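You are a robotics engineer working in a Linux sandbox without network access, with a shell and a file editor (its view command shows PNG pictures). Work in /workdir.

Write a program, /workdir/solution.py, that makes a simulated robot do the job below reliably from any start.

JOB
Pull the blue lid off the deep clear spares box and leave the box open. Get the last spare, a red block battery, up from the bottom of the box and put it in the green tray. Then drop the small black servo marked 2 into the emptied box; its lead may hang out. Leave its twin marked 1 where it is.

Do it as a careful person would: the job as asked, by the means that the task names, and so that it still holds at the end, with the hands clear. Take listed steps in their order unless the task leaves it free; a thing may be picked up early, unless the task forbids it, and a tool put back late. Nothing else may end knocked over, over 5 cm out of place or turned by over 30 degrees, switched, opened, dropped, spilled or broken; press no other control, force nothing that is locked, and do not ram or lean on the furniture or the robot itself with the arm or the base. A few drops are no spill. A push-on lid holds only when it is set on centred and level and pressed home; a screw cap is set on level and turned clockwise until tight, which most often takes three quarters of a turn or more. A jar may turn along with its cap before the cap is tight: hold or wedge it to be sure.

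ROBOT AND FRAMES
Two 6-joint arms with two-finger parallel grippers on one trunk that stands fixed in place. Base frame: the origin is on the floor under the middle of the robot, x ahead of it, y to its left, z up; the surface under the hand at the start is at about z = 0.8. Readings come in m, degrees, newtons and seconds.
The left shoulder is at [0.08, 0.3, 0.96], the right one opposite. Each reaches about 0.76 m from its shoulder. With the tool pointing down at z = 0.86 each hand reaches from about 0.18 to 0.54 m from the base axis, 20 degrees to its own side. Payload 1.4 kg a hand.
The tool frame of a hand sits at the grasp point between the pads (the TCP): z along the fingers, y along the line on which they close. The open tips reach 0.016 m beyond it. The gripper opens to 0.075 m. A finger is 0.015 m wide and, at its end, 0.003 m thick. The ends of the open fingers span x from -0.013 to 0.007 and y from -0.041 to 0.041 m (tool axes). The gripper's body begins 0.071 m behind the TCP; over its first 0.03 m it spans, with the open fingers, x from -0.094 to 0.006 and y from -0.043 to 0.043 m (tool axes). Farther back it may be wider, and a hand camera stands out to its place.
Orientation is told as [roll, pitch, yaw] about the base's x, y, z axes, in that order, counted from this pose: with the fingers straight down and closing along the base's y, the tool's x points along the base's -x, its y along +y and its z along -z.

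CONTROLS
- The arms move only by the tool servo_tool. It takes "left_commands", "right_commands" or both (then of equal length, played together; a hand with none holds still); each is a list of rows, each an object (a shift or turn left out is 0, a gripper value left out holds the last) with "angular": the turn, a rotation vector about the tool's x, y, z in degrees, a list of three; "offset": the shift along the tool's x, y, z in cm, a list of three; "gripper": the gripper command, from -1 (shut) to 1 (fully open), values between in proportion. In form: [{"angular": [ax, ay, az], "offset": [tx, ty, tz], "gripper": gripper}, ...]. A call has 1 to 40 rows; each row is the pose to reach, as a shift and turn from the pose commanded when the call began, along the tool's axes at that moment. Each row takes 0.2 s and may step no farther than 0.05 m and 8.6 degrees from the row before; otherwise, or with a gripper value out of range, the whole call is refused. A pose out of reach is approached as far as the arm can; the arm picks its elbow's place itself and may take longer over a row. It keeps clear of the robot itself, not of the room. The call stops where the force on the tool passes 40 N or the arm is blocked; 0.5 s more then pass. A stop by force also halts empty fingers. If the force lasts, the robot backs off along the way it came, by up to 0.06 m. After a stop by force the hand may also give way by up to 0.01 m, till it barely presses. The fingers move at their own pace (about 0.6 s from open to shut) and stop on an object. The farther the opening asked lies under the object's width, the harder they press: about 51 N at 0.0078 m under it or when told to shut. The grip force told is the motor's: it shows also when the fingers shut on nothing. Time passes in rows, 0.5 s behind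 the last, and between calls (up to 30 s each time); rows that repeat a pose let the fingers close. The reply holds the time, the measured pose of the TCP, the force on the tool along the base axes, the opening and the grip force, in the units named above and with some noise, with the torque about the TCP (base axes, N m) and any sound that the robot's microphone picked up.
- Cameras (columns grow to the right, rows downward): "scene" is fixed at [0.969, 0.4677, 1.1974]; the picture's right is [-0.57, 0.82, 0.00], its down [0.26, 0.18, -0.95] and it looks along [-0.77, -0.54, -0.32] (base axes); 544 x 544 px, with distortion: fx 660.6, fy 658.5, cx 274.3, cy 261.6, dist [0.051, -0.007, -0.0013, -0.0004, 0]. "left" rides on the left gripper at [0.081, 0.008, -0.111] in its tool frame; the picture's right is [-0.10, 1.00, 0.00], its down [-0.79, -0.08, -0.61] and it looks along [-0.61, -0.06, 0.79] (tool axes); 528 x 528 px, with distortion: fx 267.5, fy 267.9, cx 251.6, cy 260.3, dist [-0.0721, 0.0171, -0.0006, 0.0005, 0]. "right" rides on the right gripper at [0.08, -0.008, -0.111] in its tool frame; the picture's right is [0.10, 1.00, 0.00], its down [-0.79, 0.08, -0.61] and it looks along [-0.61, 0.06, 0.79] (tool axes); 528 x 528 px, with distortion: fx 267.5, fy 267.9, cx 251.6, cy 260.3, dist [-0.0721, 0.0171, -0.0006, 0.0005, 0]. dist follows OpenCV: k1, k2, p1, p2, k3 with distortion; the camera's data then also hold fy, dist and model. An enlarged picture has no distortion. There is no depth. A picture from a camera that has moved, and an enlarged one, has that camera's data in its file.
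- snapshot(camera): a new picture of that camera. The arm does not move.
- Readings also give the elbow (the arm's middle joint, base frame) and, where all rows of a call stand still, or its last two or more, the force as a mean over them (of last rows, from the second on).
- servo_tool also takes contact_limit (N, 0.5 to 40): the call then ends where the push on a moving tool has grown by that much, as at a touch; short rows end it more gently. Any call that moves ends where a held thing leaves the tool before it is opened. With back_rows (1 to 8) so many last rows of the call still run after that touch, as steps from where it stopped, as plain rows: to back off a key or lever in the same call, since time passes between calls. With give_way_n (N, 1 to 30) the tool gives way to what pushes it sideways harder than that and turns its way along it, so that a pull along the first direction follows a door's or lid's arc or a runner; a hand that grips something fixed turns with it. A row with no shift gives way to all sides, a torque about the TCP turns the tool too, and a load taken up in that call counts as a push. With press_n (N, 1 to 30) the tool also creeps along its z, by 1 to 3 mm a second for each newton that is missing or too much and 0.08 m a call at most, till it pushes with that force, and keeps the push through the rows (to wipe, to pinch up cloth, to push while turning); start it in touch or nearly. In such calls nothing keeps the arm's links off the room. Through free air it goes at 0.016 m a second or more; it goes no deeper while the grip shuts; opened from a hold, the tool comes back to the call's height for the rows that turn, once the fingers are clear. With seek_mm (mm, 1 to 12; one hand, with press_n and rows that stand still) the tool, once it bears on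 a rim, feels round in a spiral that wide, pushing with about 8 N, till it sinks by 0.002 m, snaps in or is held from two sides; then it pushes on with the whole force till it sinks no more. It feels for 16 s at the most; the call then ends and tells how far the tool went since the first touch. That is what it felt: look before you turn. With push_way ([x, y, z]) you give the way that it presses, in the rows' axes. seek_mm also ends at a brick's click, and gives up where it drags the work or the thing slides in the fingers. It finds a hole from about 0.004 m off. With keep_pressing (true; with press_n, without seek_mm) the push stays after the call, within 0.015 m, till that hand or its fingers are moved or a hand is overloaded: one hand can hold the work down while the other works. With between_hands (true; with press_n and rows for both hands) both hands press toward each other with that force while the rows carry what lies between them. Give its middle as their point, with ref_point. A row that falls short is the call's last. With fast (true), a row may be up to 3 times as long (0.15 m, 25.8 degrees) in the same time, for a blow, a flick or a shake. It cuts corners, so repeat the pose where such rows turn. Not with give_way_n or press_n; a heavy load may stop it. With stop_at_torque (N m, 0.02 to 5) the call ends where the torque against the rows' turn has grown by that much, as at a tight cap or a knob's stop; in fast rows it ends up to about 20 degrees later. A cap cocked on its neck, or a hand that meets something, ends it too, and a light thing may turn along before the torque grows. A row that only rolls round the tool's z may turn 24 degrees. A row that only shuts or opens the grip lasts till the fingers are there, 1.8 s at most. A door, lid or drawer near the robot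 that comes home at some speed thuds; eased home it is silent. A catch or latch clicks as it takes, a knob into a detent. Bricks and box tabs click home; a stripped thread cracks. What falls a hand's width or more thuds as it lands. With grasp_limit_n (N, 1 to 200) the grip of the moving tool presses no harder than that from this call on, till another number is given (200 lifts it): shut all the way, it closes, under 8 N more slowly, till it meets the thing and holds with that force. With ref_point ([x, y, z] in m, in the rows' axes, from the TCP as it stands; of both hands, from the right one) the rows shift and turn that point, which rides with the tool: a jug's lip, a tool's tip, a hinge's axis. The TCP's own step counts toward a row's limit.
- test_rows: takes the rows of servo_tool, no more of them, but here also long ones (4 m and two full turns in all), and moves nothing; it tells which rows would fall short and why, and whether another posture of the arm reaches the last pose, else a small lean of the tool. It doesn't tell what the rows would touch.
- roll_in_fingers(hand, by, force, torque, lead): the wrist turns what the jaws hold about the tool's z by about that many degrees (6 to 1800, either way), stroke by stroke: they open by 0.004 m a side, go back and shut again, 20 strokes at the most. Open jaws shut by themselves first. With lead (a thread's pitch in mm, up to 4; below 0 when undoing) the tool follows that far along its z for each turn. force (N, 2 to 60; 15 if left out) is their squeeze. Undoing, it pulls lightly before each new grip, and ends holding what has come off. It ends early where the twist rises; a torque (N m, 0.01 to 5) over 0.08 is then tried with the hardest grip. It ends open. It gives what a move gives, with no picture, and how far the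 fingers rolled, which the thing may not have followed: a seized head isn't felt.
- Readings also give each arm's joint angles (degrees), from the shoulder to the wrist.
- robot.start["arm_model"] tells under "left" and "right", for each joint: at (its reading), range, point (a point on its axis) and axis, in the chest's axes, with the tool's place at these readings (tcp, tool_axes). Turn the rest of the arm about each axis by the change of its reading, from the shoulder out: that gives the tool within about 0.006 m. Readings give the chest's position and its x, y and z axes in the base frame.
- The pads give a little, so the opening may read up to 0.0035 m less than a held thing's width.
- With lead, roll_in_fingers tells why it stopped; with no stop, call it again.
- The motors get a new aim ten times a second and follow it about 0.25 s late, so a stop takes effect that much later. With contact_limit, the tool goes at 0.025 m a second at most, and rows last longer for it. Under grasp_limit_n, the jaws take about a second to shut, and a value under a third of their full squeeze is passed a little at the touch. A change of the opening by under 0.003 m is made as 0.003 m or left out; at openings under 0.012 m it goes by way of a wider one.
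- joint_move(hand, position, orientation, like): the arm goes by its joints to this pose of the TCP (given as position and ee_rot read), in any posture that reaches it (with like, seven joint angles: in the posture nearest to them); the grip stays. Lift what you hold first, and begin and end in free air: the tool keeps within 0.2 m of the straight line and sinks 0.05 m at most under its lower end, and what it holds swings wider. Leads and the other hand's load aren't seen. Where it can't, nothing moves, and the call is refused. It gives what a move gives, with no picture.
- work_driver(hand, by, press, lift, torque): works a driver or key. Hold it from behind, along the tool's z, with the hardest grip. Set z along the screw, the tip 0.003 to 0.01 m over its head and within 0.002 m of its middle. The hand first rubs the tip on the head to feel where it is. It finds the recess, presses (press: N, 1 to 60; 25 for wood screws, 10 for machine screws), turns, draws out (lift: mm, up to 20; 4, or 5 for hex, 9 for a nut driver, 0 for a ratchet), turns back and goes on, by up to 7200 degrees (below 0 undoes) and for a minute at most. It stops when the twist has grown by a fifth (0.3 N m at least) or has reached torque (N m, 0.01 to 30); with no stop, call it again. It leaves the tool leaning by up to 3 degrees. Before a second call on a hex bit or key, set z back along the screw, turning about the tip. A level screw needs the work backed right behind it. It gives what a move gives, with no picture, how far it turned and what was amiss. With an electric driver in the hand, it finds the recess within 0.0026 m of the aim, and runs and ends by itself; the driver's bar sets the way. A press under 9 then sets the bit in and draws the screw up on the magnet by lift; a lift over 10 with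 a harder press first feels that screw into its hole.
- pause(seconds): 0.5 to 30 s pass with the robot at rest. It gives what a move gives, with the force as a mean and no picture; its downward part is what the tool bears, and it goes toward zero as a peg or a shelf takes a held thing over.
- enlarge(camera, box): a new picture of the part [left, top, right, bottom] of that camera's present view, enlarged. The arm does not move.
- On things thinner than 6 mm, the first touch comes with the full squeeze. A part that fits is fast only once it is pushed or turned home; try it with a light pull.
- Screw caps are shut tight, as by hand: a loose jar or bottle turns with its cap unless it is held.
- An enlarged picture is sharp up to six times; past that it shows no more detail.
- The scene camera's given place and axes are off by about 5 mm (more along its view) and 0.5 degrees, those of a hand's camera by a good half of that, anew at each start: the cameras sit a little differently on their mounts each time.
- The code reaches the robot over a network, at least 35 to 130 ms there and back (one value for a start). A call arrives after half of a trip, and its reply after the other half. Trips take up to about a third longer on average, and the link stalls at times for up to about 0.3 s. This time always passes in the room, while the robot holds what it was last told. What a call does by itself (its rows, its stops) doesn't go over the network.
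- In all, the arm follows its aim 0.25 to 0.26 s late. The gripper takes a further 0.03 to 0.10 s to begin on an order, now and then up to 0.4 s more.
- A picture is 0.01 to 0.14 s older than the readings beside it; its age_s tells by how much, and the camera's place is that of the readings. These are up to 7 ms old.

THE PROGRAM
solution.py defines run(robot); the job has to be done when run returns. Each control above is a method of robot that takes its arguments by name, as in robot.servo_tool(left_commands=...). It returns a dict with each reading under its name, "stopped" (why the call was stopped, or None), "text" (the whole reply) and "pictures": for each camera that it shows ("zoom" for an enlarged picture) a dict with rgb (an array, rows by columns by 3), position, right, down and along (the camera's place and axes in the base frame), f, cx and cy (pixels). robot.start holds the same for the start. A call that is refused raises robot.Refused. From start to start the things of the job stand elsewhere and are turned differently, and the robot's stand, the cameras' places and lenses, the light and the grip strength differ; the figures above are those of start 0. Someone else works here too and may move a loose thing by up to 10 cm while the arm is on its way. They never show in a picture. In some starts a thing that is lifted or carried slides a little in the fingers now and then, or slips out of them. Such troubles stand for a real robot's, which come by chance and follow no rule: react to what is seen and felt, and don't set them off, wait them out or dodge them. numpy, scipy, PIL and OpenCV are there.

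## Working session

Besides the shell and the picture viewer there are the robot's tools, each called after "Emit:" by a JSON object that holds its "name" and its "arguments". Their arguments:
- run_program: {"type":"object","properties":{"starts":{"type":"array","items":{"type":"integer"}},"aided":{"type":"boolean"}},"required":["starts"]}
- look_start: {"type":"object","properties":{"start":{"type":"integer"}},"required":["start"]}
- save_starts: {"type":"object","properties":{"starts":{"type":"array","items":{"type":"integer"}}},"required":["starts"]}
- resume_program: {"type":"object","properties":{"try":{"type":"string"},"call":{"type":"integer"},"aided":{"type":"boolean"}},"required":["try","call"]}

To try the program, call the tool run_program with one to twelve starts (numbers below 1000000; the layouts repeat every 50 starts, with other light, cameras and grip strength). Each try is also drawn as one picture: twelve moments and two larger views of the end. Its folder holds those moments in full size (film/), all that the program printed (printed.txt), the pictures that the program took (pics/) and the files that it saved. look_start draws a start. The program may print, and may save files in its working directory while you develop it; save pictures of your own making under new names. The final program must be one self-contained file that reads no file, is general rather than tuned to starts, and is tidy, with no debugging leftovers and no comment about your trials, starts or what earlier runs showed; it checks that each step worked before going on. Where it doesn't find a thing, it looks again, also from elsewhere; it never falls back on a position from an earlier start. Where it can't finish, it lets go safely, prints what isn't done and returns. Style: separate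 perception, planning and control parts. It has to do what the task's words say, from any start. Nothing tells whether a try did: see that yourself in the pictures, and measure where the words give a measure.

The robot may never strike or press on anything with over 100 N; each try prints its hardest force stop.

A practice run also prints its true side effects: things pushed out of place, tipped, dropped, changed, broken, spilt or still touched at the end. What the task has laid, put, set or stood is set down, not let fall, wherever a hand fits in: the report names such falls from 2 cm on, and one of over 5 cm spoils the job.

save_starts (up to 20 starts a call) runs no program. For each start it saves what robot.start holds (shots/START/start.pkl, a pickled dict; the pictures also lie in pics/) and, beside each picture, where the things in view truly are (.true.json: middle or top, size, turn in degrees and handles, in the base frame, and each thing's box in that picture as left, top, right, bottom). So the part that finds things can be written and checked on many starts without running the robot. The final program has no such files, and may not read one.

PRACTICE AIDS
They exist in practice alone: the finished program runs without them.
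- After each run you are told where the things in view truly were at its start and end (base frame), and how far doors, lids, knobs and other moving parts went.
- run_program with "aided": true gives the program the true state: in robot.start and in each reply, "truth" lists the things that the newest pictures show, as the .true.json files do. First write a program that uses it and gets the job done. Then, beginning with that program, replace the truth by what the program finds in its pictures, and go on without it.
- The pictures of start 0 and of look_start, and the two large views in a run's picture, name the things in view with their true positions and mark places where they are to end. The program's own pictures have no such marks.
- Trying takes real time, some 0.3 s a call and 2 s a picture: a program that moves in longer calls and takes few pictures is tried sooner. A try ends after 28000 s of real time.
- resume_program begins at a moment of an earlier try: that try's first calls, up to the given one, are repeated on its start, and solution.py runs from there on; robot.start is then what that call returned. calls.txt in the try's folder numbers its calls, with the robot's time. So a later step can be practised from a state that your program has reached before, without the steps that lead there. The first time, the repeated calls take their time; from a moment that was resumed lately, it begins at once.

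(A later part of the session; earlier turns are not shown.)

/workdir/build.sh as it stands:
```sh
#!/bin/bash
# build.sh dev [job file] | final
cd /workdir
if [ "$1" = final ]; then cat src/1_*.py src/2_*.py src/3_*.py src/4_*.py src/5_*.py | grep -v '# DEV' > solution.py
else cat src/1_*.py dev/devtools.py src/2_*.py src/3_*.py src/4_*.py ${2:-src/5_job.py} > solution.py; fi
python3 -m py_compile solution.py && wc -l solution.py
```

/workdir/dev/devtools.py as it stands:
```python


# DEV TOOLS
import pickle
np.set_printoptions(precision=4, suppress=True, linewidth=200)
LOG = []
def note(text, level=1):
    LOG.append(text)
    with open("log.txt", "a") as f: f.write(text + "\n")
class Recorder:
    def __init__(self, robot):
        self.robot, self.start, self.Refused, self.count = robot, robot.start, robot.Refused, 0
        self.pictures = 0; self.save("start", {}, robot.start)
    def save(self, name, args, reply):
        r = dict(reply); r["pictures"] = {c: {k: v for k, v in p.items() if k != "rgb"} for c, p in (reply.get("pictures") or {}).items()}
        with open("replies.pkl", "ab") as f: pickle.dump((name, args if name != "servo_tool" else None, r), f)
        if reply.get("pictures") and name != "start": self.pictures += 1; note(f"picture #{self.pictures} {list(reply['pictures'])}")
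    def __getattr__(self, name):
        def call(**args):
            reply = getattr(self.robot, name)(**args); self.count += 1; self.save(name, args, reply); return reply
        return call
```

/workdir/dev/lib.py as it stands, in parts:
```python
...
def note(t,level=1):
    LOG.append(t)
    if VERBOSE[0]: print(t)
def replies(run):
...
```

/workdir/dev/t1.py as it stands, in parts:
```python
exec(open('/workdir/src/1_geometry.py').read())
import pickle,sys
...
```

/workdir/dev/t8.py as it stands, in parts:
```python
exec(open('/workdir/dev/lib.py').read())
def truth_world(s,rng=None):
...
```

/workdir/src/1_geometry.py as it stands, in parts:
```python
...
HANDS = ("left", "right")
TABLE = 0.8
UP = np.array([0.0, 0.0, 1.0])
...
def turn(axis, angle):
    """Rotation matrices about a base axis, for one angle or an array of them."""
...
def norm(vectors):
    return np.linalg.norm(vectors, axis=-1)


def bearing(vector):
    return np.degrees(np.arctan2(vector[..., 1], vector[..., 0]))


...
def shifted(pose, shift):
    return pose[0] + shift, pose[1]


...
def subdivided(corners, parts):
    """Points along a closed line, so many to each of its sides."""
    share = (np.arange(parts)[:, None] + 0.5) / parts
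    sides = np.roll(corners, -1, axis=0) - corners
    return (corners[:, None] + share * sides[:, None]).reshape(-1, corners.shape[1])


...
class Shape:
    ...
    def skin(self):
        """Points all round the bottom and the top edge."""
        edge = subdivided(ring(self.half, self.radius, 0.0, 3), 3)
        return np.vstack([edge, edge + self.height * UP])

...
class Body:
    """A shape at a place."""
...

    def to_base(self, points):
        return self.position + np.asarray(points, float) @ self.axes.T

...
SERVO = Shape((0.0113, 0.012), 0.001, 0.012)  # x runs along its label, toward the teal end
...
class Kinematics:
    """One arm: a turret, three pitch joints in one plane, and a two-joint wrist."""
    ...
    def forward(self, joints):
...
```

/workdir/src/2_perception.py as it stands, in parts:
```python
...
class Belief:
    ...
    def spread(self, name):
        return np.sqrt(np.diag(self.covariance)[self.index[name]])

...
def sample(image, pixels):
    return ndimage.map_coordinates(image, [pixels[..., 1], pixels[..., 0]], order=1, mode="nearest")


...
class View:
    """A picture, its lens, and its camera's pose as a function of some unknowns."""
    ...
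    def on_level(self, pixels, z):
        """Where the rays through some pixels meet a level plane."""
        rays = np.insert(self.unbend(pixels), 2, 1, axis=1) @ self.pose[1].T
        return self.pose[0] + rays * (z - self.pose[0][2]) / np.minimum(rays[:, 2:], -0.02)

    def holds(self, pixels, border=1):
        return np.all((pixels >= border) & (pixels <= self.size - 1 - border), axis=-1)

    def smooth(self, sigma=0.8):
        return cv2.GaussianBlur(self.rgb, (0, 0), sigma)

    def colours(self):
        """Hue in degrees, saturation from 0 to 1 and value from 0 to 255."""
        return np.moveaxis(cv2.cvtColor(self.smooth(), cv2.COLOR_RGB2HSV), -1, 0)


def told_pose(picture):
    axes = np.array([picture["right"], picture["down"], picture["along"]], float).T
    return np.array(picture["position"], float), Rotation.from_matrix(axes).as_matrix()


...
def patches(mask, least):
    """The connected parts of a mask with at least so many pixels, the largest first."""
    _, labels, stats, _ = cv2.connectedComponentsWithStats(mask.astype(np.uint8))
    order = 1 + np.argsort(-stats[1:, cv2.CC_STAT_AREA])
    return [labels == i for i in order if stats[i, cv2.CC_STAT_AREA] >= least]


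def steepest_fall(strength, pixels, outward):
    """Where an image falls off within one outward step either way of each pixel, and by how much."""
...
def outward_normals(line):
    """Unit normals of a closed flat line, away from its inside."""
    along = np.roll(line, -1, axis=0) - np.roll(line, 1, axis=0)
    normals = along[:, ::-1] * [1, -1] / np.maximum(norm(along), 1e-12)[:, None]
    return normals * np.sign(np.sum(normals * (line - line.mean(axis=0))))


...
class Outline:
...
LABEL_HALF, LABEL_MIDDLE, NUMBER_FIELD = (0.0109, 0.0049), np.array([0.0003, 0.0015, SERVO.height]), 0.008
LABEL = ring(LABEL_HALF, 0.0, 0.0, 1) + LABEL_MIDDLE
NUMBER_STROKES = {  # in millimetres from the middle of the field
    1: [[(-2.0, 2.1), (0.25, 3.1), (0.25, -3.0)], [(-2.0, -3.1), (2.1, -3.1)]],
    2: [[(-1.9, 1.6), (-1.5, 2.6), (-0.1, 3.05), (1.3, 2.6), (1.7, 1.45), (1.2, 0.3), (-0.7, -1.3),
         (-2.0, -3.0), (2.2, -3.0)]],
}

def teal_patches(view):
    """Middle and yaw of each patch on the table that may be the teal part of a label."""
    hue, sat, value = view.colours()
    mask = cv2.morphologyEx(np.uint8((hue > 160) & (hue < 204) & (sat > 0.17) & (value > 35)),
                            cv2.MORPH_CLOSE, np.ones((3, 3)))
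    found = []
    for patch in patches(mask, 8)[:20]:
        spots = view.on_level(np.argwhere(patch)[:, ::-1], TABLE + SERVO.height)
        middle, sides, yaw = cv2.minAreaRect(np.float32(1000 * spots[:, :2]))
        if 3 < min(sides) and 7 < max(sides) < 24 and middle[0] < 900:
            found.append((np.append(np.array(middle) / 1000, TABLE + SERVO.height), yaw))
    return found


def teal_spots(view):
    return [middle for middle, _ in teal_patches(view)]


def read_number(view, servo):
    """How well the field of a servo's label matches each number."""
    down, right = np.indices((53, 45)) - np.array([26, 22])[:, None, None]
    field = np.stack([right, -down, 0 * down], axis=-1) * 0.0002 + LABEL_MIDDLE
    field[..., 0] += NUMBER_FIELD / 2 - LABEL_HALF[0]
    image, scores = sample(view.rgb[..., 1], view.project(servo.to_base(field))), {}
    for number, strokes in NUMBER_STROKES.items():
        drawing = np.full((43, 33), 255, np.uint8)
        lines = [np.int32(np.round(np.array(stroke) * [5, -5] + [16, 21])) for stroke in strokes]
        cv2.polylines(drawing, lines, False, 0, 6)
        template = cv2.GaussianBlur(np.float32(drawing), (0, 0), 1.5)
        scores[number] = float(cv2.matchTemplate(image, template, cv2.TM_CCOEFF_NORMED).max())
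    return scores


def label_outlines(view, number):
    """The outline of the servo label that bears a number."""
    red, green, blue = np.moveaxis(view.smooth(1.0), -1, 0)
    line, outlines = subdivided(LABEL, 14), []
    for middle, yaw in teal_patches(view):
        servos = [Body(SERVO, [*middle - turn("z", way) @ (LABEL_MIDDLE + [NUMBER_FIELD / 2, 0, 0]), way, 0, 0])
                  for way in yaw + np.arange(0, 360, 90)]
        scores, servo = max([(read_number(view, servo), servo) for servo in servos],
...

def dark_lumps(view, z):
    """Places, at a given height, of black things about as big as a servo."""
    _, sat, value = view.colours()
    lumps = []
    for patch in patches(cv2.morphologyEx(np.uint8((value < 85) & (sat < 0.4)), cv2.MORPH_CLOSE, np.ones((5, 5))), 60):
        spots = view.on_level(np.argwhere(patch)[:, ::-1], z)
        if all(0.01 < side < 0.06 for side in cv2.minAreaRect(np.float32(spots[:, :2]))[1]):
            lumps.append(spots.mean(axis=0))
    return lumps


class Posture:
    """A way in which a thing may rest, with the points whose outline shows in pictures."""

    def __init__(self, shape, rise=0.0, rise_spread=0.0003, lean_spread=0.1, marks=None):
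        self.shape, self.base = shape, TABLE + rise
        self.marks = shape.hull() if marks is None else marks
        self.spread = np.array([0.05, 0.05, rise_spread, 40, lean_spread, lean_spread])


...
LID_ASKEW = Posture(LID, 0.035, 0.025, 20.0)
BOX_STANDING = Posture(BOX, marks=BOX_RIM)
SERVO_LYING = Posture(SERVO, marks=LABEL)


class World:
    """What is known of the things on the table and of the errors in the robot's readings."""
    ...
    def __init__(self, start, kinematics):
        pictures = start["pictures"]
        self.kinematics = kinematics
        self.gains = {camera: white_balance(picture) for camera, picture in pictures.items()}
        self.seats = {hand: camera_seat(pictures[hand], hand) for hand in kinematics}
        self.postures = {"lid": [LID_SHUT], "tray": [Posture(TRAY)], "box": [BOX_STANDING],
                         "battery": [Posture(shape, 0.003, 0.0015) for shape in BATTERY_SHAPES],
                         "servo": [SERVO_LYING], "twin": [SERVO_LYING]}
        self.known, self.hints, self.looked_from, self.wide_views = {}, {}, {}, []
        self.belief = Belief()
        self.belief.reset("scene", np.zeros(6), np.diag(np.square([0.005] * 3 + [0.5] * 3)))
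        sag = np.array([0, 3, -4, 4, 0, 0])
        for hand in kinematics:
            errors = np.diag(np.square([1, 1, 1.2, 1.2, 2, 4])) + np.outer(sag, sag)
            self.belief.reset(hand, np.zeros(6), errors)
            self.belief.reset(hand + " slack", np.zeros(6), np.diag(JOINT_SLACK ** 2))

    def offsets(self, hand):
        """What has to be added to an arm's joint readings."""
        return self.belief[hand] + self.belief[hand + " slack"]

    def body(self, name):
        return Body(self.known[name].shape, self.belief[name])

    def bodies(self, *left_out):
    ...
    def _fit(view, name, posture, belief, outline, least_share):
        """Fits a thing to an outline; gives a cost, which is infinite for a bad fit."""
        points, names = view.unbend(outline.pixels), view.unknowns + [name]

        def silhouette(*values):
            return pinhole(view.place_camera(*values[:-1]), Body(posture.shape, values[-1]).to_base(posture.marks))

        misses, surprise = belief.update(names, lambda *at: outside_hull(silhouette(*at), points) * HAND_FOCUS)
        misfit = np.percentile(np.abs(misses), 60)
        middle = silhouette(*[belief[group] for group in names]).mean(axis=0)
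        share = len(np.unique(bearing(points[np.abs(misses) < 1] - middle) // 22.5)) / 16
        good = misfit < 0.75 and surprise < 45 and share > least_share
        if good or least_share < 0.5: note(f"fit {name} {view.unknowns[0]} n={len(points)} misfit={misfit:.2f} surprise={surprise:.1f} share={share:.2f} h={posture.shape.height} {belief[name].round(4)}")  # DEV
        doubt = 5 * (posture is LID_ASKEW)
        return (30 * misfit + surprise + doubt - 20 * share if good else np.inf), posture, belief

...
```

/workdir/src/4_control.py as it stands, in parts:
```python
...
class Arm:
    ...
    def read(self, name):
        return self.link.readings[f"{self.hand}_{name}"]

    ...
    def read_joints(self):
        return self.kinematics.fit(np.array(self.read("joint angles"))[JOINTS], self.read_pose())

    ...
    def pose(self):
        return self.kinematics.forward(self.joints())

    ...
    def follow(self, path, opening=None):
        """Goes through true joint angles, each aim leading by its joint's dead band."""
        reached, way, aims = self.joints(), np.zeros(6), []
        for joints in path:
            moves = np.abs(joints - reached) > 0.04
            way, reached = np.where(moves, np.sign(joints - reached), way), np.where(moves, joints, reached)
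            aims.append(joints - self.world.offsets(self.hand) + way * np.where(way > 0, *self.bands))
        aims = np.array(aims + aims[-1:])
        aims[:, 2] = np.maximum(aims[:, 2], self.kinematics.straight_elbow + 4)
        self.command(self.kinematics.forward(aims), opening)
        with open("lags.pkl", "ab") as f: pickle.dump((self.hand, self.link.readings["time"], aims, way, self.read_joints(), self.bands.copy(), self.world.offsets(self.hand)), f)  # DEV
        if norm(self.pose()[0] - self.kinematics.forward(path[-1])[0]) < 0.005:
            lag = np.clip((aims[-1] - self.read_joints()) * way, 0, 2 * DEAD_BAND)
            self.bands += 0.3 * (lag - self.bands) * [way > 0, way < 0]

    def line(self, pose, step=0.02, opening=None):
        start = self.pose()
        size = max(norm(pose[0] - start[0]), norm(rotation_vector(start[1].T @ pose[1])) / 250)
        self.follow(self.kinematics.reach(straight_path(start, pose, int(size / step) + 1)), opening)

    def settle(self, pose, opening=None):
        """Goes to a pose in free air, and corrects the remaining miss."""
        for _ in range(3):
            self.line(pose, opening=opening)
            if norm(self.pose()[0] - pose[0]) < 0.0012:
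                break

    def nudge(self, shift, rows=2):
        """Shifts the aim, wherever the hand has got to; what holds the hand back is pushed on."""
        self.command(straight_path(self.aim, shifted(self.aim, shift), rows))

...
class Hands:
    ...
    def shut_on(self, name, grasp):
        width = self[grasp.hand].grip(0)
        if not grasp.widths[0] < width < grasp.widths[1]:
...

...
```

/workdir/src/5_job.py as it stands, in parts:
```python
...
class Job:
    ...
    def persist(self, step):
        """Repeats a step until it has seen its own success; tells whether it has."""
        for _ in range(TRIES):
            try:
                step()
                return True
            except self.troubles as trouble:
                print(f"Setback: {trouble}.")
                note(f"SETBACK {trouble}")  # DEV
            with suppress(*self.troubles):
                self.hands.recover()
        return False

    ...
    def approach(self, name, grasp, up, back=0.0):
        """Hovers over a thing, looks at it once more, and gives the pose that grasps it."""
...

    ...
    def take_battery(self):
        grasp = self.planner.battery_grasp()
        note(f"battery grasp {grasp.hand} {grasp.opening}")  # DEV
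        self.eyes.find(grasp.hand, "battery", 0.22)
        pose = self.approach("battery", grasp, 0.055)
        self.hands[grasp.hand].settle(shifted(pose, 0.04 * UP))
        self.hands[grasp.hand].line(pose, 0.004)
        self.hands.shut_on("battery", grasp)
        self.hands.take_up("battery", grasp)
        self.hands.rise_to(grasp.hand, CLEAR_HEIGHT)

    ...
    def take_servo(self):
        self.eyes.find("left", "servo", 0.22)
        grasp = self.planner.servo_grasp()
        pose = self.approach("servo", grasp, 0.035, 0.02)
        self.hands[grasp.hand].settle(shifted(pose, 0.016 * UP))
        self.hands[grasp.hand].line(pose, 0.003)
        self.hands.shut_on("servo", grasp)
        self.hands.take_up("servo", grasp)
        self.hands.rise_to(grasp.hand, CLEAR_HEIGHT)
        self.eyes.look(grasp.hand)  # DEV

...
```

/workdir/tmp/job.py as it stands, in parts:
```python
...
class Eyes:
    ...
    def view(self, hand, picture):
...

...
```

View /workdir/tmp/m.png

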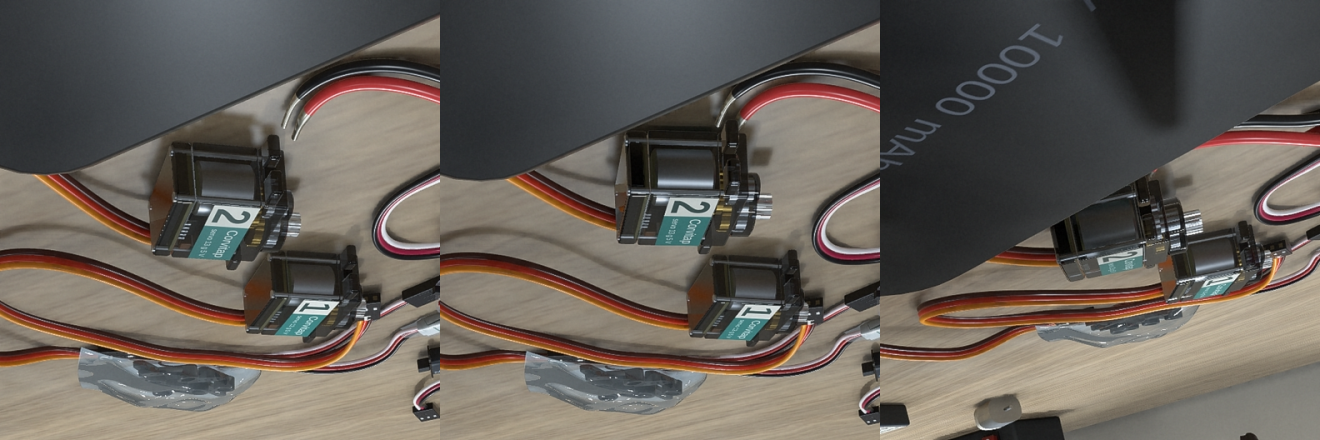

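```bash
cd /workdir && python3 - <<'EOF'
p='/workdir/src/2_perception.py'; s=open(p).read()
a=s.index("def teal_patches"); b=s.index("def dark_lumps")
s=s[:a]+'''def teal_patches(view):
    """The pixels of each patch that may be the teal part of a label."""
    hue, sat, value = view.colours()
    mask = cv2.morphologyEx(np.uint8((hue > 160) & (hue < 204) & (sat > 0.17) & (value > 35)),
                            cv2.MORPH_CLOSE, np.ones((3, 3)))
    found = []
    for patch in patches(mask, 8)[:20]:
        pixels = np.argwhere(patch)[:, ::-1]
        middle, sides, _ = cv2.minAreaRect(np.float32(view.on_level(pixels, TABLE + SERVO.height)[:, :2]))
        if 0.003 < min(sides) and 0.007 < max(sides) < 0.03 and middle[0] < 0.9:
            found.append(pixels)
    return found


def teal_spots(view):
    return [view.on_level(pixels, TABLE + SERVO.height).mean(axis=0) for pixels in teal_patches(view)]


def parallelogram(pixels):
    """The middle and the two half sides of the smallest parallelogram round some pixels."""
    corners = cv2.convexHull(np.float32(pixels))[:, 0]
    normals = turn("z", np.arange(0, 180, 1.0))[:, :2, 0]
    low, high = (normals @ corners.T).min(axis=1) - 0.3, (normals @ corners.T).max(axis=1) + 0.3
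    sine = np.abs(normals @ (normals[:, ::-1] * [1, -1]).T)
    pair = list(np.unravel_index(np.argmin(np.outer(high - low, high - low) / (sine + 1e-9)), sine.shape))
    frame = np.linalg.inv(normals[pair])
    return frame @ (high + low)[pair] / 2, (frame * (high - low)[pair] / 2).T


def read_number(image, to_pixels):
    """How well the white field of a label matches each number."""
    down, right = np.indices((57, 47)) - np.array([28, 23])[:, None, None]
    field = np.stack([right, -down], axis=-1) * 0.0002 + [NUMBER_FIELD / 2 - LABEL_HALF[0], 0]
    field, scores = sample(image, to_pixels(field)), {}
    for number, strokes in NUMBER_STROKES.items():
        drawing = np.full((43, 33), 255, np.uint8)
        lines = [np.int32(np.round(np.array(stroke) * [5, -5] + [16, 21])) for stroke in strokes]
        cv2.polylines(drawing, lines, False, 0, 6)
        template = cv2.GaussianBlur(np.float32(drawing), (0, 0), 1.5)
        scores[number] = float(cv2.matchTemplate(field, template, cv2.TM_CCOEFF_NORMED).max())
    return scores


def label_maps(pixels):
    """The four ways in which a label can lie on a teal patch, as maps from label to picture."""
    middle, (first, second) = parallelogram(pixels)
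    second = second * -np.sign(np.linalg.det([first, second]))
    teal_middle, teal_half = np.array([NUMBER_FIELD / 2, 0]), np.array(LABEL_HALF) - [NUMBER_FIELD / 2, 0]
    for sides in ([first, second], [second, -first], [-first, -second], [-second, first]):
        yield partial(lambda frame, points: middle + (points - teal_middle) / teal_half @ frame, np.array(sides))


def label_outlines(view, number):
    """The outline of the servo label that bears a number."""
    red, green, blue = np.moveaxis(view.smooth(1.0), -1, 0)
    line, outlines = subdivided(LABEL - LABEL_MIDDLE, 14)[:, :2], []
    for pixels in teal_patches(view):
        scores, to_pixels = max([(read_number(green, to_pixels), to_pixels) for to_pixels in label_maps(pixels)],
                                key=lambda reading: max(reading[0].values()))
        note(f"label {pixels.mean(0).round()} {scores[1]:.2f} {scores[2]:.2f}")  # DEV
        if scores[number] < max(0.65, scores[3 - number] + 0.15):
            continue
        guess = to_pixels(line), to_pixels(line + 0.0012 * outward_normals(line)) - to_pixels(line)
        edge = np.where(line[:, :1] < NUMBER_FIELD - LABEL_HALF[0],
                        steepest_fall(blue, *guess)[0], steepest_fall(green + blue - 2 * red, *guess)[0])
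        start, end = view.on_level(to_pixels(np.array([[0, 0], [0.01, 0]])), TABLE + SERVO.height)
        if view.holds(edge, 4).all():
            outlines.append(Outline(edge, bearing(end - start)))
    return outlines


'''+s[b:]
s=s.replace('''SERVO_LYING = Posture(SERVO, marks=LABEL)
''','''SERVO_LYING = Posture(SERVO, marks=LABEL)
SERVO_ASKEW = Posture(SERVO, 0.004, 0.008, 20.0, LABEL)
''')
s=s.replace('"servo": [SERVO_LYING], "twin"','"servo": [SERVO_LYING, SERVO_ASKEW], "twin"')
s=s.replace("doubt = 5 * (posture is LID_ASKEW)","doubt = 5 * (posture.spread[4] > 1)")
open(p,'w').write(s)
EOF
cat > dev/t9.py <<'EOF'
exec(open('/workdir/dev/lib.py').read())
# label reading on all zooms of a run, with told camera poses
R=replies(sys.argv[1]); S=R[0][2]; W=World(S,{h:Kinematics(S,h) for h in HANDS})
for name,args,r in R:
    if name=='enlarge':
        p=r['pictures']['zoom']; v=View(p,W.gains[args['camera']],[],None); v.pose=told_pose(p); LOG.clear()
        o=label_outlines(v,2)
        if LOG: print(p['file'][-12:-9],[l[6:] for l in LOG],[round(x.yaw) for x in o])
EOF
python3 dev/t9.py 024_start2 | head -16
```

```text
012 ['[267. 274.] 0.57 0.93', '[346. 373.] 0.92 0.58'] [-40]
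016 ['[284. 324.] 0.57 0.94', '[380. 413.] 0.95 0.64', '[300. 296.] 0.44 0.30'] [-41]
161 ['[261. 291.] 0.55 0.93', '[360. 390.] 0.96 0.65', '[276. 260.] 0.47 0.42', '[377. 369.] 0.39 0.36'] [-40]
165 ['[288. 306.] 0.57 0.86', '[437. 305.] 0.84 0.70'] [-43]
178 ['[290. 277.] 0.52 0.90', '[363. 394.] 0.95 0.61', '[299. 248.] 0.42 0.37', '[380. 374.] 0.42 0.38'] [-34]
179 ['[180. 135.] 0.52 0.91', '[265. 273.] 0.96 0.65', '[190. 102.] 0.42 0.36', '[284. 249.] 0.46 0.39'] [-36]
182 ['[289. 318.] 0.58 0.79', '[399. 348.] 0.84 0.64'] [-36]
183 ['[120. 237.] 0.52 0.81', '[265. 276.] 0.89 0.63'] [-36]
190 ['[265. 298.] 0.51 0.89', '[340. 409.] 0.95 0.66', '[272. 271.] 0.43 0.38'] [-34]
191 ['[176. 140.] 0.52 0.90', '[266. 274.] 0.95 0.63', '[184. 108.] 0.42 0.38', '[283. 251.] 0.29 0.26'] [-35]
194 ['[284. 319.] 0.60 0.94', '[436. 399.] 0.96 0.69', '[271. 298.] 0.45 0.40'] [-32]
195 ['[ 86. 178.] 0.57 0.93', '[269. 275.] 0.93 0.68', '[ 70. 153.] 0.45 0.40', '[270. 252.] 0.45 0.32'] [-32]
198 ['[256. 304.] 0.59 0.94', '[242. 446.] 0.91 0.56', '[284. 277.] 0.46 0.40', '[271. 425.] 0.34 0.32'] [-38]
202 ['[286. 312.] 0.53 0.76', '[398. 341.] 0.86 0.67'] [-31]
203 ['[121. 237.] 0.50 0.79', '[264. 275.] 0.90 0.68'] [-31]
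209 ['[269. 298.] 0.53 0.90', '[343. 404.] 0.96 0.64', '[276. 272.] 0.42 0.38'] [-35]
```

```bash
cd /workdir && python3 - <<'EOF'
p='/workdir/src/4_control.py'; s=open(p).read()
s=s.replace('''        with open("lags.pkl", "ab") as f: pickle.dump((self.hand, self.link.readings["time"], aims, way, self.read_joints(), self.bands.copy(), self.world.offsets(self.hand)), f)  # DEV
        if norm(self.pose()[0] - self.kinematics.forward(path[-1])[0]) < 0.005:
''','''        stretched = aims[-1, 2] < self.kinematics.straight_elbow + 30
        if not stretched and norm(self.pose()[0] - self.kinematics.forward(path[-1])[0]) < 0.005:
''')
s=s.replace('''    def nudge(self, shift, rows=2):''','''    def descend(self, pose):
        """Comes down to a pose, and aims a little lower while friction leaves the hand above it."""
        self.line(pose, 0.003)
        for _ in range(2):
            above = self.pose()[0][2] - pose[0][2]
            if above > 0.001:
                self.nudge(-min(above, 0.005) * UP)

    def nudge(self, shift, rows=2):''')
s=s.replace('''    def settle(self, pose, opening=None):
        """Goes to a pose in free air, and corrects the remaining miss."""
        for _ in range(3):
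            self.line(pose, opening=opening)''','''    def settle(self, pose):
        """Goes to a pose in free air, and corrects the remaining miss."""
        for _ in range(3):
            self.line(pose)''')
s=s.replace("def line(self, pose, step=0.02, opening=None):","def line(self, pose, step=0.02):").replace("int(size / step) + 1)), opening)","int(size / step) + 1)))")
open(p,'w').write(s)
p='/workdir/src/1_geometry.py'; s=open(p).read()
s=s.replace('''    def to_base(self, points):''','''    def upright(self):
        """The body set level, with its middle and its lowest point where they are."""
        lowest = self.to_base(self.shape.skin())[:, 2].min()
        return Body(self.shape, [*self.middle[:2], max(lowest, TABLE), self.yaw, 0, 0])

    def to_base(self, points):''')
open(p,'w').write(s)
p='/workdir/src/2_perception.py'; s=open(p).read()
s=s.replace('''        return Body(self.known[name].shape, self.belief[name])
''','''        body = Body(self.known[name].shape, self.belief[name])
        return body.upright() if self.known[name] is SERVO_ASKEW else body
''')
open(p,'w').write(s)
p='/workdir/src/5_job.py'; s=open(p).read()
s=s.replace("self.hands[grasp.hand].line(pose, 0.003)\n        self.hands.shut_on(\"servo\"","self.hands[grasp.hand].descend(shifted(pose, -0.001 * UP))\n        self.hands.shut_on(\"servo\"")
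s=s.replace("self.hands[grasp.hand].line(pose, 0.004)","self.hands[grasp.hand].descend(pose)")
s=s.replace('self.approach("servo", grasp, 0.035, 0.02)','self.approach("servo", grasp, 0.045, 0.015)')
s=s.replace('''print(f"Setback: {trouble}.")''','''print(f"Setback: {trouble}."[:110])''')
open(p,'w').write(s)
EOF
./build.sh dev
```

```text
1650 solution.py
```

Emit:
{"name": "run_program", "arguments": {"starts": [2,4,6,8,11,13,19,33], "aided": true}}

```text
start 2: the program ran to its end; ended at 263 s after 153 calls; force stops 0; side effects: none; picture: runs/026_start2/film.png
truly, at the start (base frame, m): spares box middle [0.48, -0.15, 0.83], turned -90.0 degrees; block battery middle [0.48, -0.18, 0.828], turned -90.0 degrees; passed parts tray top [0.405, 0.061, 0.803], turned -113.0 degrees; number two micro servo middle [0.735, 0.048, 0.806], turned -39.0 degrees; lid middle [0.48, -0.15, 0.859], turned -90.0 degrees; passed parts tray middle [0.405, 0.061, 0.811], turned -113.0 degrees; brass standoff middle [0.647, 0.333, 0.802], turned -50.0 degrees; wire offcut middle [0.65, -0.361, 0.801], turned -80.0 degrees; small nylon gear middle [0.68, 0.27, 0.804], turned -90.0 degrees; splitter board middle [0.665, -0.175, 0.804], turned -102.0 degrees; wire offcut middle [0.685, -0.381, 0.801], turned -30.0 degrees; power bank middle [0.661, 0.087, 0.807], turned -84.0 degrees; splitter board middle [0.74, -0.25, 0.804], turned -82.0 degrees; cable tie middle [0.666, -0.035, 0.802], turned 91.0 degrees; battery pack middle [0.685, 0.55, 0.829], turned -80.0 degrees; big speed controller middle [0.735, 0.129, 0.805], turned -63.0 degrees
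truly, at the end (base frame, m): spares box middle [0.478, -0.149, 0.83], turned -90.0 degrees; block battery middle [0.404, 0.062, 0.828], turned -70.0 degrees; passed parts tray top [0.405, 0.061, 0.803], turned -113.0 degrees; number two micro servo middle [0.475, -0.151, 0.813], turned -14.0 degrees; servo lead middle [0.49, -0.217, 0.836]; lid middle [0.545, 0.237, 0.808], turned -60.0 degrees; number two servo shaft middle [0.484, -0.137, 0.808], turned to 20.0 degrees (shut -90.0, open 90.0); brass standoff middle [0.647, 0.333, 0.802], turned -50.0 degrees; number two servo plug middle [0.568, -0.201, 0.802], turned -12.0 degrees; wire offcut middle [0.65, -0.361, 0.801], turned -80.0 degrees; passed parts tray middle [0.405, 0.061, 0.811], turned -113.0 degrees; wire offcut middle [0.685, -0.381, 0.801], turned -30.0 degrees; small nylon gear middle [0.68, 0.27, 0.804], turned -90.0 degrees; soldering iron middle [0.773, -0.48, 0.84], turned -90.0 degrees
truly, parts that move: number two servo shaft turns from -90 (shut) to 90 (open) degrees: 20 at the start, 20 to 20 on the way, 20 at the end; big controller brake switch slides from 0 (shut) to 2 (open) mm: 0 at the start, 0 to 0 on the way, 0 at the end; number one servo shaft turns from -90 (shut) to 90 (open) degrees: -35 at the start, -35 to -35 on the way, -35 at the end
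The job is done.

start 4: the program ran to its end; ended at 262 s after 157 calls; force stops 0; side effects: none; picture: runs/026_start4/film.png
truly, at the start (base frame, m): spares box middle [0.43, -0.2, 0.83], turned -90.0 degrees; block battery middle [0.43, -0.23, 0.828], turned -90.0 degrees; passed parts tray top [0.485, 0.043, 0.803], turned -74.0 degrees; number two micro servo middle [0.685, -0.002, 0.806], turned -39.0 degrees; lid middle [0.43, -0.2, 0.859], turned -90.0 degrees; brass standoff middle [0.597, 0.283, 0.802], turned -50.0 degrees; servo holder middle [0.635, 0.36, 0.808], turned -90.0 degrees; small nylon gear middle [0.63, 0.22, 0.804], turned -90.0 degrees; passed parts tray middle [0.485, 0.043, 0.811], turned -74.0 degrees; battery pack middle [0.635, 0.5, 0.829], turned -80.0 degrees; splitter board middle [0.615, -0.225, 0.804], turned -102.0 degrees; battery pack middle [0.608, 0.558, 0.807], turned -104.0 degrees; power bank middle [0.611, 0.037, 0.807], turned -84.0 degrees; big speed controller middle [0.685, 0.079, 0.805], turned -63.0 degrees; sweep button middle [0.766, 0.315, 0.83], slid to -0.0 (shut 0.0, open 0.002); cable tie middle [0.616, -0.085, 0.802], turned 91.0 degrees
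truly, at the end (base frame, m): spares box middle [0.427, -0.194, 0.83], turned -89.0 degrees; block battery middle [0.486, 0.045, 0.828], turned -76.0 degrees; passed parts tray top [0.485, 0.043, 0.803], turned -74.0 degrees; number two micro servo middle [0.431, -0.188, 0.815], turned -39.0 degrees; servo lead middle [0.434, -0.226, 0.857]; number two servo plug middle [0.501, -0.223, 0.807], turned -14.0 degrees; number two servo shaft middle [0.444, -0.181, 0.807], turned to 20.0 degrees (shut -90.0, open 90.0); wire offcut middle [0.6, -0.411, 0.801], turned -80.0 degrees; battery pack middle [0.635, 0.5, 0.829], turned -80.0 degrees; battery pack middle [0.608, 0.558, 0.807], turned -104.0 degrees; servo holder middle [0.635, 0.36, 0.808], turned -90.0 degrees; lid middle [0.584, 0.234, 0.808], turned -59.0 degrees; splitter board middle [0.615, -0.225, 0.804], turned -102.0 degrees; soldering iron middle [0.723, -0.53, 0.84], turned -90.0 degrees; splitter board middle [0.69, -0.3, 0.804], turned -82.0 degrees; battery pack middle [0.644, 0.64, 0.807], turned -81.0 degrees
truly, parts that move: sweep button slides from 0 (shut) to 2 (open) mm: -0 at the start, -0 to -0 on the way, -0 at the end; centre button slides from 0 (shut) to 2 (open) mm: -0 at the start, -0 to -0 on the way, -0 at the end; number two servo shaft turns from -90 (shut) to 90 (open) degrees: 20 at the start, 20 to 20 on the way, 20 at the end; big controller brake switch slides from 0 (shut) to 2 (open) mm: 0 at the start, 0 to 0 on the way, 0 at the end; number one servo shaft turns from -90 (shut) to 90 (open) degrees: -35 at the start, -35 to -35 on the way, -35 at the end
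The job is done.

start 6: the program ran to its end; ended at 288 s after 162 calls; force stops 0; side effects: none; picture: runs/026_start6/film.png
truly, at the start (base frame, m): spares box middle [0.38, -0.15, 0.83], turned -90.0 degrees; block battery middle [0.38, -0.18, 0.828], turned -90.0 degrees; passed parts tray top [0.293, 0.039, 0.803], turned 82.0 degrees; number two micro servo middle [0.635, 0.048, 0.806], turned -39.0 degrees; lid middle [0.38, -0.15, 0.859], turned -90.0 degrees; brass standoff middle [0.547, 0.333, 0.802], turned -50.0 degrees; wire offcut middle [0.55, -0.361, 0.801], turned -80.0 degrees; small nylon gear middle [0.58, 0.27, 0.804], turned -90.0 degrees; splitter board middle [0.565, -0.175, 0.804], turned -102.0 degrees; servo holder middle [0.585, 0.41, 0.808], turned -90.0 degrees; splitter board middle [0.64, -0.25, 0.804], turned -82.0 degrees; power bank middle [0.561, 0.087, 0.807], turned -84.0 degrees; passed parts tray middle [0.293, 0.039, 0.811], turned 82.0 degrees; big speed controller middle [0.635, 0.129, 0.805], turned -63.0 degrees; soldering iron middle [0.673, -0.48, 0.84], turned -90.0 degrees; motor wire middle [0.621, 0.089, 0.803]
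truly, at the end (base frame, m): spares box middle [0.376, -0.141, 0.83], turned -90.0 degrees; block battery middle [0.286, 0.037, 0.828], turned -169.0 degrees; passed parts tray top [0.293, 0.039, 0.803], turned 82.0 degrees; number two micro servo middle [0.38, -0.13, 0.812], turned 7.0 degrees; servo lead middle [0.414, -0.19, 0.841]; lid middle [0.42, 0.205, 0.808], turned -60.0 degrees; number two servo plug middle [0.476, -0.155, 0.805], turned 14.0 degrees; small nylon gear middle [0.58, 0.27, 0.804], turned -90.0 degrees; soldering iron middle [0.673, -0.48, 0.84], turned -90.0 degrees; number two servo shaft middle [0.383, -0.114, 0.808], turned to 20.0 degrees (shut -90.0, open 90.0); splitter board middle [0.565, -0.175, 0.804], turned -102.0 degrees; iron cord middle [0.641, -0.582, 0.808]; splitter board middle [0.64, -0.25, 0.804], turned -82.0 degrees; iron stand middle [0.68, -0.48, 0.825], turned -90.0 degrees; passed parts tray middle [0.293, 0.039, 0.811], turned 82.0 degrees; solder reel middle [0.717, -0.339, 0.812], turned -100.0 degrees
truly, parts that move: sweep button slides from 0 (shut) to 2 (open) mm: -0 at the start, -0 to -0 on the way, -0 at the end; number two servo shaft turns from -90 (shut) to 90 (open) degrees: 20 at the start, 20 to 20 on the way, 20 at the end; big controller brake switch slides from 0 (shut) to 2 (open) mm: 0 at the start, 0 to 0 on the way, 0 at the end; number one servo shaft turns from -90 (shut) to 90 (open) degrees: -35 at the start, -35 to -35 on the way, -35 at the end
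The job is done.

start 8: the program ran to its end; ended at 249 s after 139 calls; force stops 0; side effects: none; picture: runs/026_start8/film.png
truly, at the start (base frame, m): spares box middle [0.48, -0.1, 0.83], turned -90.0 degrees; block battery middle [0.48, -0.13, 0.828], turned -90.0 degrees; passed parts tray top [0.486, 0.127, 0.803], turned -99.0 degrees; number two micro servo middle [0.735, 0.098, 0.806], turned -39.0 degrees; passed parts tray middle [0.486, 0.127, 0.811], turned -99.0 degrees; lid middle [0.48, -0.1, 0.859], turned -90.0 degrees; wire offcut middle [0.65, -0.311, 0.801], turned -80.0 degrees; brass standoff middle [0.647, 0.383, 0.802], turned -50.0 degrees; small nylon gear middle [0.68, 0.32, 0.804], turned -90.0 degrees; wire offcut middle [0.685, -0.331, 0.801], turned -30.0 degrees; power bank middle [0.661, 0.137, 0.807], turned -84.0 degrees; splitter board middle [0.665, -0.125, 0.804], turned -102.0 degrees; splitter board middle [0.74, -0.2, 0.804], turned -82.0 degrees; big speed controller middle [0.735, 0.179, 0.805], turned -63.0 degrees; motor wire middle [0.721, 0.139, 0.803]; motor wire middle [0.727, 0.141, 0.804]
truly, at the end (base frame, m): spares box middle [0.477, -0.097, 0.83], turned -90.0 degrees; block battery middle [0.485, 0.129, 0.828], turned -139.0 degrees; passed parts tray top [0.486, 0.127, 0.803], turned -99.0 degrees; number two micro servo middle [0.484, -0.09, 0.812], turned -1.0 degrees; lid middle [0.604, 0.324, 0.808], turned -60.0 degrees; servo lead middle [0.507, -0.15, 0.842]; brass standoff middle [0.647, 0.383, 0.802], turned -50.0 degrees; passed parts tray middle [0.486, 0.127, 0.811], turned -99.0 degrees; wire offcut middle [0.65, -0.311, 0.801], turned -80.0 degrees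; wire offcut middle [0.685, -0.331, 0.801], turned -30.0 degrees; small nylon gear middle [0.68, 0.32, 0.804], turned -90.0 degrees; number two servo shaft middle [0.49, -0.074, 0.808], turned to 20.0 degrees (shut -90.0, open 90.0); number two servo plug middle [0.574, -0.125, 0.806], turned 4.0 degrees; soldering iron middle [0.773, -0.43, 0.84], turned -90.0 degrees
truly, parts that move: number two servo shaft turns from -90 (shut) to 90 (open) degrees: 20 at the start, 20 to 20 on the way, 20 at the end; big controller brake switch slides from 0 (shut) to 2 (open) mm: 0 at the start, 0 to 0 on the way, 0 at the end; number one servo shaft turns from -90 (shut) to 90 (open) degrees: -35 at the start, -35 to -35 on the way, -35 at the end
The job is done.

start 11: the program ran to its end; ended at 262 s after 151 calls; force stops 0; side effects: none; picture: runs/026_start11/film.png
truly, at the start (base frame, m): spares box middle [0.43, -0.1, 0.83], turned -90.0 degrees; block battery middle [0.43, -0.13, 0.828], turned -90.0 degrees; passed parts tray top [0.494, 0.235, 0.803], turned -97.0 degrees; number two micro servo middle [0.685, 0.098, 0.806], turned -39.0 degrees; passed parts tray middle [0.494, 0.235, 0.811], turned -97.0 degrees; lid middle [0.43, -0.1, 0.859], turned -90.0 degrees; wire offcut middle [0.6, -0.311, 0.801], turned -80.0 degrees; brass standoff middle [0.597, 0.383, 0.802], turned -50.0 degrees; small nylon gear middle [0.63, 0.32, 0.804], turned -90.0 degrees; power bank middle [0.611, 0.137, 0.807], turned -84.0 degrees; splitter board middle [0.615, -0.125, 0.804], turned -102.0 degrees; servo holder middle [0.635, 0.46, 0.808], turned -90.0 degrees; splitter board middle [0.69, -0.2, 0.804], turned -82.0 degrees; big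 speed controller middle [0.685, 0.179, 0.805], turned -63.0 degrees; motor wire middle [0.671, 0.139, 0.803]; motor wire middle [0.677, 0.141, 0.804]
truly, at the end (base frame, m): spares box middle [0.427, -0.092, 0.83], turned -89.0 degrees; block battery middle [0.492, 0.238, 0.828], turned -80.0 degrees; passed parts tray top [0.494, 0.235, 0.803], turned -97.0 degrees; number two micro servo middle [0.432, -0.091, 0.813], turned 2.0 degrees; lid middle [0.502, 0.459, 0.808], turned -29.0 degrees; passed parts tray middle [0.494, 0.235, 0.811], turned -97.0 degrees; brass standoff middle [0.597, 0.383, 0.802], turned -50.0 degrees; servo lead middle [0.456, -0.149, 0.834]; servo holder middle [0.635, 0.46, 0.808], turned -90.0 degrees; small nylon gear middle [0.63, 0.32, 0.804], turned -90.0 degrees; soldering iron middle [0.723, -0.43, 0.84], turned -90.0 degrees; number two servo shaft middle [0.437, -0.075, 0.808], turned to 20.0 degrees (shut -90.0, open 90.0); number two servo plug middle [0.515, -0.106, 0.802], turned 17.0 degrees; iron cord middle [0.691, -0.532, 0.808]; power bank middle [0.611, 0.137, 0.807], turned -84.0 degrees; iron stand middle [0.73, -0.43, 0.825], turned -90.0 degrees
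truly, parts that move: number two servo shaft turns from -90 (shut) to 90 (open) degrees: 20 at the start, 20 to 20 on the way, 20 at the end; big controller brake switch slides from 0 (shut) to 2 (open) mm: 0 at the start, 0 to 0 on the way, 0 at the end; number one servo shaft turns from -90 (shut) to 90 (open) degrees: -35 at the start, -35 to -35 on the way, -35 at the end
The job is done.

start 13: the program ran to its end; ended at 148 s after 92 calls; force stops 0; side effects: none; picture: runs/026_start13/film.png
truly, at the start (base frame, m): spares box middle [0.43, -0.1, 0.83], turned -90.0 degrees; block battery middle [0.43, -0.13, 0.828], turned -90.0 degrees; passed parts tray top [0.446, 0.115, 0.803], turned 81.0 degrees; number two micro servo middle [0.685, 0.098, 0.806], turned -39.0 degrees; lid middle [0.43, -0.1, 0.859], turned -90.0 degrees; passed parts tray middle [0.446, 0.115, 0.811], turned 81.0 degrees; wire offcut middle [0.6, -0.311, 0.801], turned -80.0 degrees; brass standoff middle [0.597, 0.383, 0.802], turned -50.0 degrees; small nylon gear middle [0.63, 0.32, 0.804], turned -90.0 degrees; power bank middle [0.611, 0.137, 0.807], turned -84.0 degrees; splitter board middle [0.615, -0.125, 0.804], turned -102.0 degrees; big speed controller middle [0.685, 0.179, 0.805], turned -63.0 degrees; splitter board middle [0.69, -0.2, 0.804], turned -82.0 degrees; motor wire middle [0.671, 0.139, 0.803]; motor wire middle [0.677, 0.141, 0.804]; capacitor wire middle [0.686, 0.156, 0.803]
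truly, at the end (base frame, m): spares box middle [0.428, -0.091, 0.83], turned -89.0 degrees; block battery middle [0.428, -0.121, 0.828], turned -89.0 degrees; passed parts tray top [0.446, 0.115, 0.803], turned 81.0 degrees; number two micro servo middle [0.685, 0.098, 0.806], turned -39.0 degrees; brass standoff middle [0.597, 0.383, 0.802], turned -50.0 degrees; small nylon gear middle [0.63, 0.32, 0.804], turned -90.0 degrees; passed parts tray middle [0.446, 0.115, 0.811], turned 81.0 degrees; soldering iron middle [0.723, -0.43, 0.84], turned -90.0 degrees; power bank middle [0.611, 0.137, 0.807], turned -84.0 degrees; iron cord middle [0.691, -0.532, 0.808]; lid middle [0.501, -0.049, 0.838], turned -77.0 degrees; big speed controller middle [0.685, 0.179, 0.805], turned -63.0 degrees; iron stand middle [0.73, -0.43, 0.825], turned -90.0 degrees; splitter board middle [0.615, -0.125, 0.804], turned -102.0 degrees
truly, parts that move: number two servo shaft turns from -90 (shut) to 90 (open) degrees: 20 at the start, 20 to 20 on the way, 20 at the end; big controller brake switch slides from 0 (shut) to 2 (open) mm: 0 at the start, 0 to 0 on the way, 0 at the end
Setback: the left arm stopped: stopped in row 4 (left hand): the held thing left the tool; the commanded pose 
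Setback: found no way to pinch the loose lid.
Setback: found no way to pinch the loose lid.
Setback: found no way to pinch the loose lid.
Setback: found no way to pinch the loose lid.
Setback: found no way to pinch the loose lid.
Not done: opening the box, putting the battery in the tray, putting servo 2 in the box.

start 19: the program ran to its end; ended at 280 s after 154 calls; force stops 0; side effects: none; picture: runs/026_start19/film.png
truly, at the start (base frame, m): spares box middle [0.48, -0.1, 0.83], turned -90.0 degrees; block battery middle [0.48, -0.13, 0.828], turned -90.0 degrees; passed parts tray top [0.533, 0.184, 0.803], turned -84.0 degrees; number two micro servo middle [0.735, 0.098, 0.806], turned -39.0 degrees; passed parts tray middle [0.533, 0.184, 0.811], turned -84.0 degrees; lid middle [0.48, -0.1, 0.859], turned -90.0 degrees; power bank middle [0.661, 0.137, 0.807], turned -84.0 degrees; splitter board middle [0.665, -0.125, 0.804], turned -102.0 degrees; splitter board middle [0.74, -0.2, 0.804], turned -82.0 degrees; big speed controller middle [0.735, 0.179, 0.805], turned -63.0 degrees; motor wire middle [0.721, 0.139, 0.803]; motor wire middle [0.727, 0.141, 0.804]; capacitor wire middle [0.736, 0.156, 0.803]; cable tie middle [0.666, 0.015, 0.802], turned 91.0 degrees; battery lead middle [0.774, 0.177, 0.802]; number two servo shaft middle [0.75, 0.107, 0.806], turned to 20.0 degrees (shut -90.0, open 90.0)
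truly, at the end (base frame, m): spares box middle [0.477, -0.098, 0.83], turned -89.0 degrees; block battery middle [0.478, -0.128, 0.828], turned -89.0 degrees; passed parts tray top [0.533, 0.184, 0.803], turned -84.0 degrees; number two micro servo middle [0.735, 0.098, 0.806], turned -39.0 degrees; lid middle [0.484, 0.419, 0.808], turned -59.0 degrees; passed parts tray middle [0.533, 0.184, 0.811], turned -84.0 degrees; wire offcut middle [0.65, -0.311, 0.801], turned -80.0 degrees; soldering iron middle [0.773, -0.43, 0.84], turned -90.0 degrees
truly, parts that move: number two servo shaft turns from -90 (shut) to 90 (open) degrees: 20 at the start, 20 to 20 on the way, 20 at the end
Setback: the battery is no longer where it was.
Setback: the battery is no longer where it was.
Setback: the battery is no longer where it was.
Setback: the battery is no longer where it was.
Setback: the battery is no longer where it was.
Setback: the battery is no longer where it was.
Not done: putting the battery in the tray, putting servo 2 in the box.

start 33: the program ran to its end; ended at 257 s after 145 calls; force stops 0; side effects: none; picture: runs/026_start33/film.png
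truly, at the start (base frame, m): spares box middle [0.38, -0.2, 0.83], turned -90.0 degrees; block battery middle [0.38, -0.23, 0.828], turned -90.0 degrees; number two micro servo middle [0.635, -0.002, 0.806], turned -39.0 degrees; lid middle [0.38, -0.2, 0.859], turned -90.0 degrees; brass standoff middle [0.547, 0.283, 0.802], turned -50.0 degrees; splitter board middle [0.565, -0.225, 0.804], turned -102.0 degrees; servo holder middle [0.585, 0.36, 0.808], turned -90.0 degrees; small nylon gear middle [0.58, 0.22, 0.804], turned -90.0 degrees; passed parts tray middle [0.319, 0.111, 0.811], turned 105.0 degrees; splitter board middle [0.64, -0.3, 0.804], turned -82.0 degrees; battery pack middle [0.585, 0.5, 0.829], turned -80.0 degrees; cable tie middle [0.566, -0.085, 0.802], turned 91.0 degrees; battery pack middle [0.558, 0.558, 0.807], turned -104.0 degrees; power bank middle [0.561, 0.037, 0.807], turned -84.0 degrees; big speed controller middle [0.635, 0.079, 0.805], turned -63.0 degrees; servo lead middle [0.617, -0.063, 0.803]
truly, at the end (base frame, m): spares box middle [0.378, -0.193, 0.83], turned -90.0 degrees; block battery middle [0.317, 0.11, 0.828], turned -128.0 degrees; number two micro servo middle [0.38, -0.18, 0.813], turned -11.0 degrees; servo lead middle [0.397, -0.233, 0.846]; wire offcut middle [0.55, -0.411, 0.801], turned -80.0 degrees; number two servo plug middle [0.463, -0.204, 0.807], turned 7.0 degrees; number two servo shaft middle [0.388, -0.166, 0.808], turned to 20.0 degrees (shut -90.0, open 90.0); battery pack middle [0.585, 0.5, 0.829], turned -80.0 degrees; lid middle [0.483, 0.205, 0.808], turned -90.0 degrees; battery pack middle [0.558, 0.558, 0.807], turned -104.0 degrees; splitter board middle [0.565, -0.225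, 0.804], turned -102.0 degrees; passed parts tray middle [0.319, 0.111, 0.811], turned 105.0 degrees; soldering iron middle [0.673, -0.53, 0.84], turned -90.0 degrees; small nylon gear middle [0.58, 0.22, 0.804], turned -90.0 degrees; splitter board middle [0.64, -0.3, 0.804], turned -82.0 degrees; battery pack middle [0.594, 0.64, 0.807], turned -81.0 degrees
truly, parts that move: pulse knob turns from 0 (shut) to 270 (open) degrees: 67.5 at the start, 67.5 to 67.5 on the way, 67.5 at the end; centre button slides from 0 (shut) to 2 (open) mm: -0 at the start, -0 to -0 on the way, -0 at the end; sweep button slides from 0 (shut) to 2 (open) mm: -0 at the start, -0 to -0 on the way, -0 at the end; tester power switch turns from 0 (shut) to 24 (open) degrees: -0 at the start, -0 to -0 on the way, -0 at the end; number two servo shaft turns from -90 (shut) to 90 (open) degrees: 20 at the start, 20 to 20 on the way, 20 at the end; big controller brake switch slides from 0 (shut) to 2 (open) mm: 0 at the start, 0 to 0 on the way, 0 at the end; number one servo shaft turns from -90 (shut) to 90 (open) degrees: -35 at the start, -35 to -35 on the way, -35 at the end
The job is done.
```

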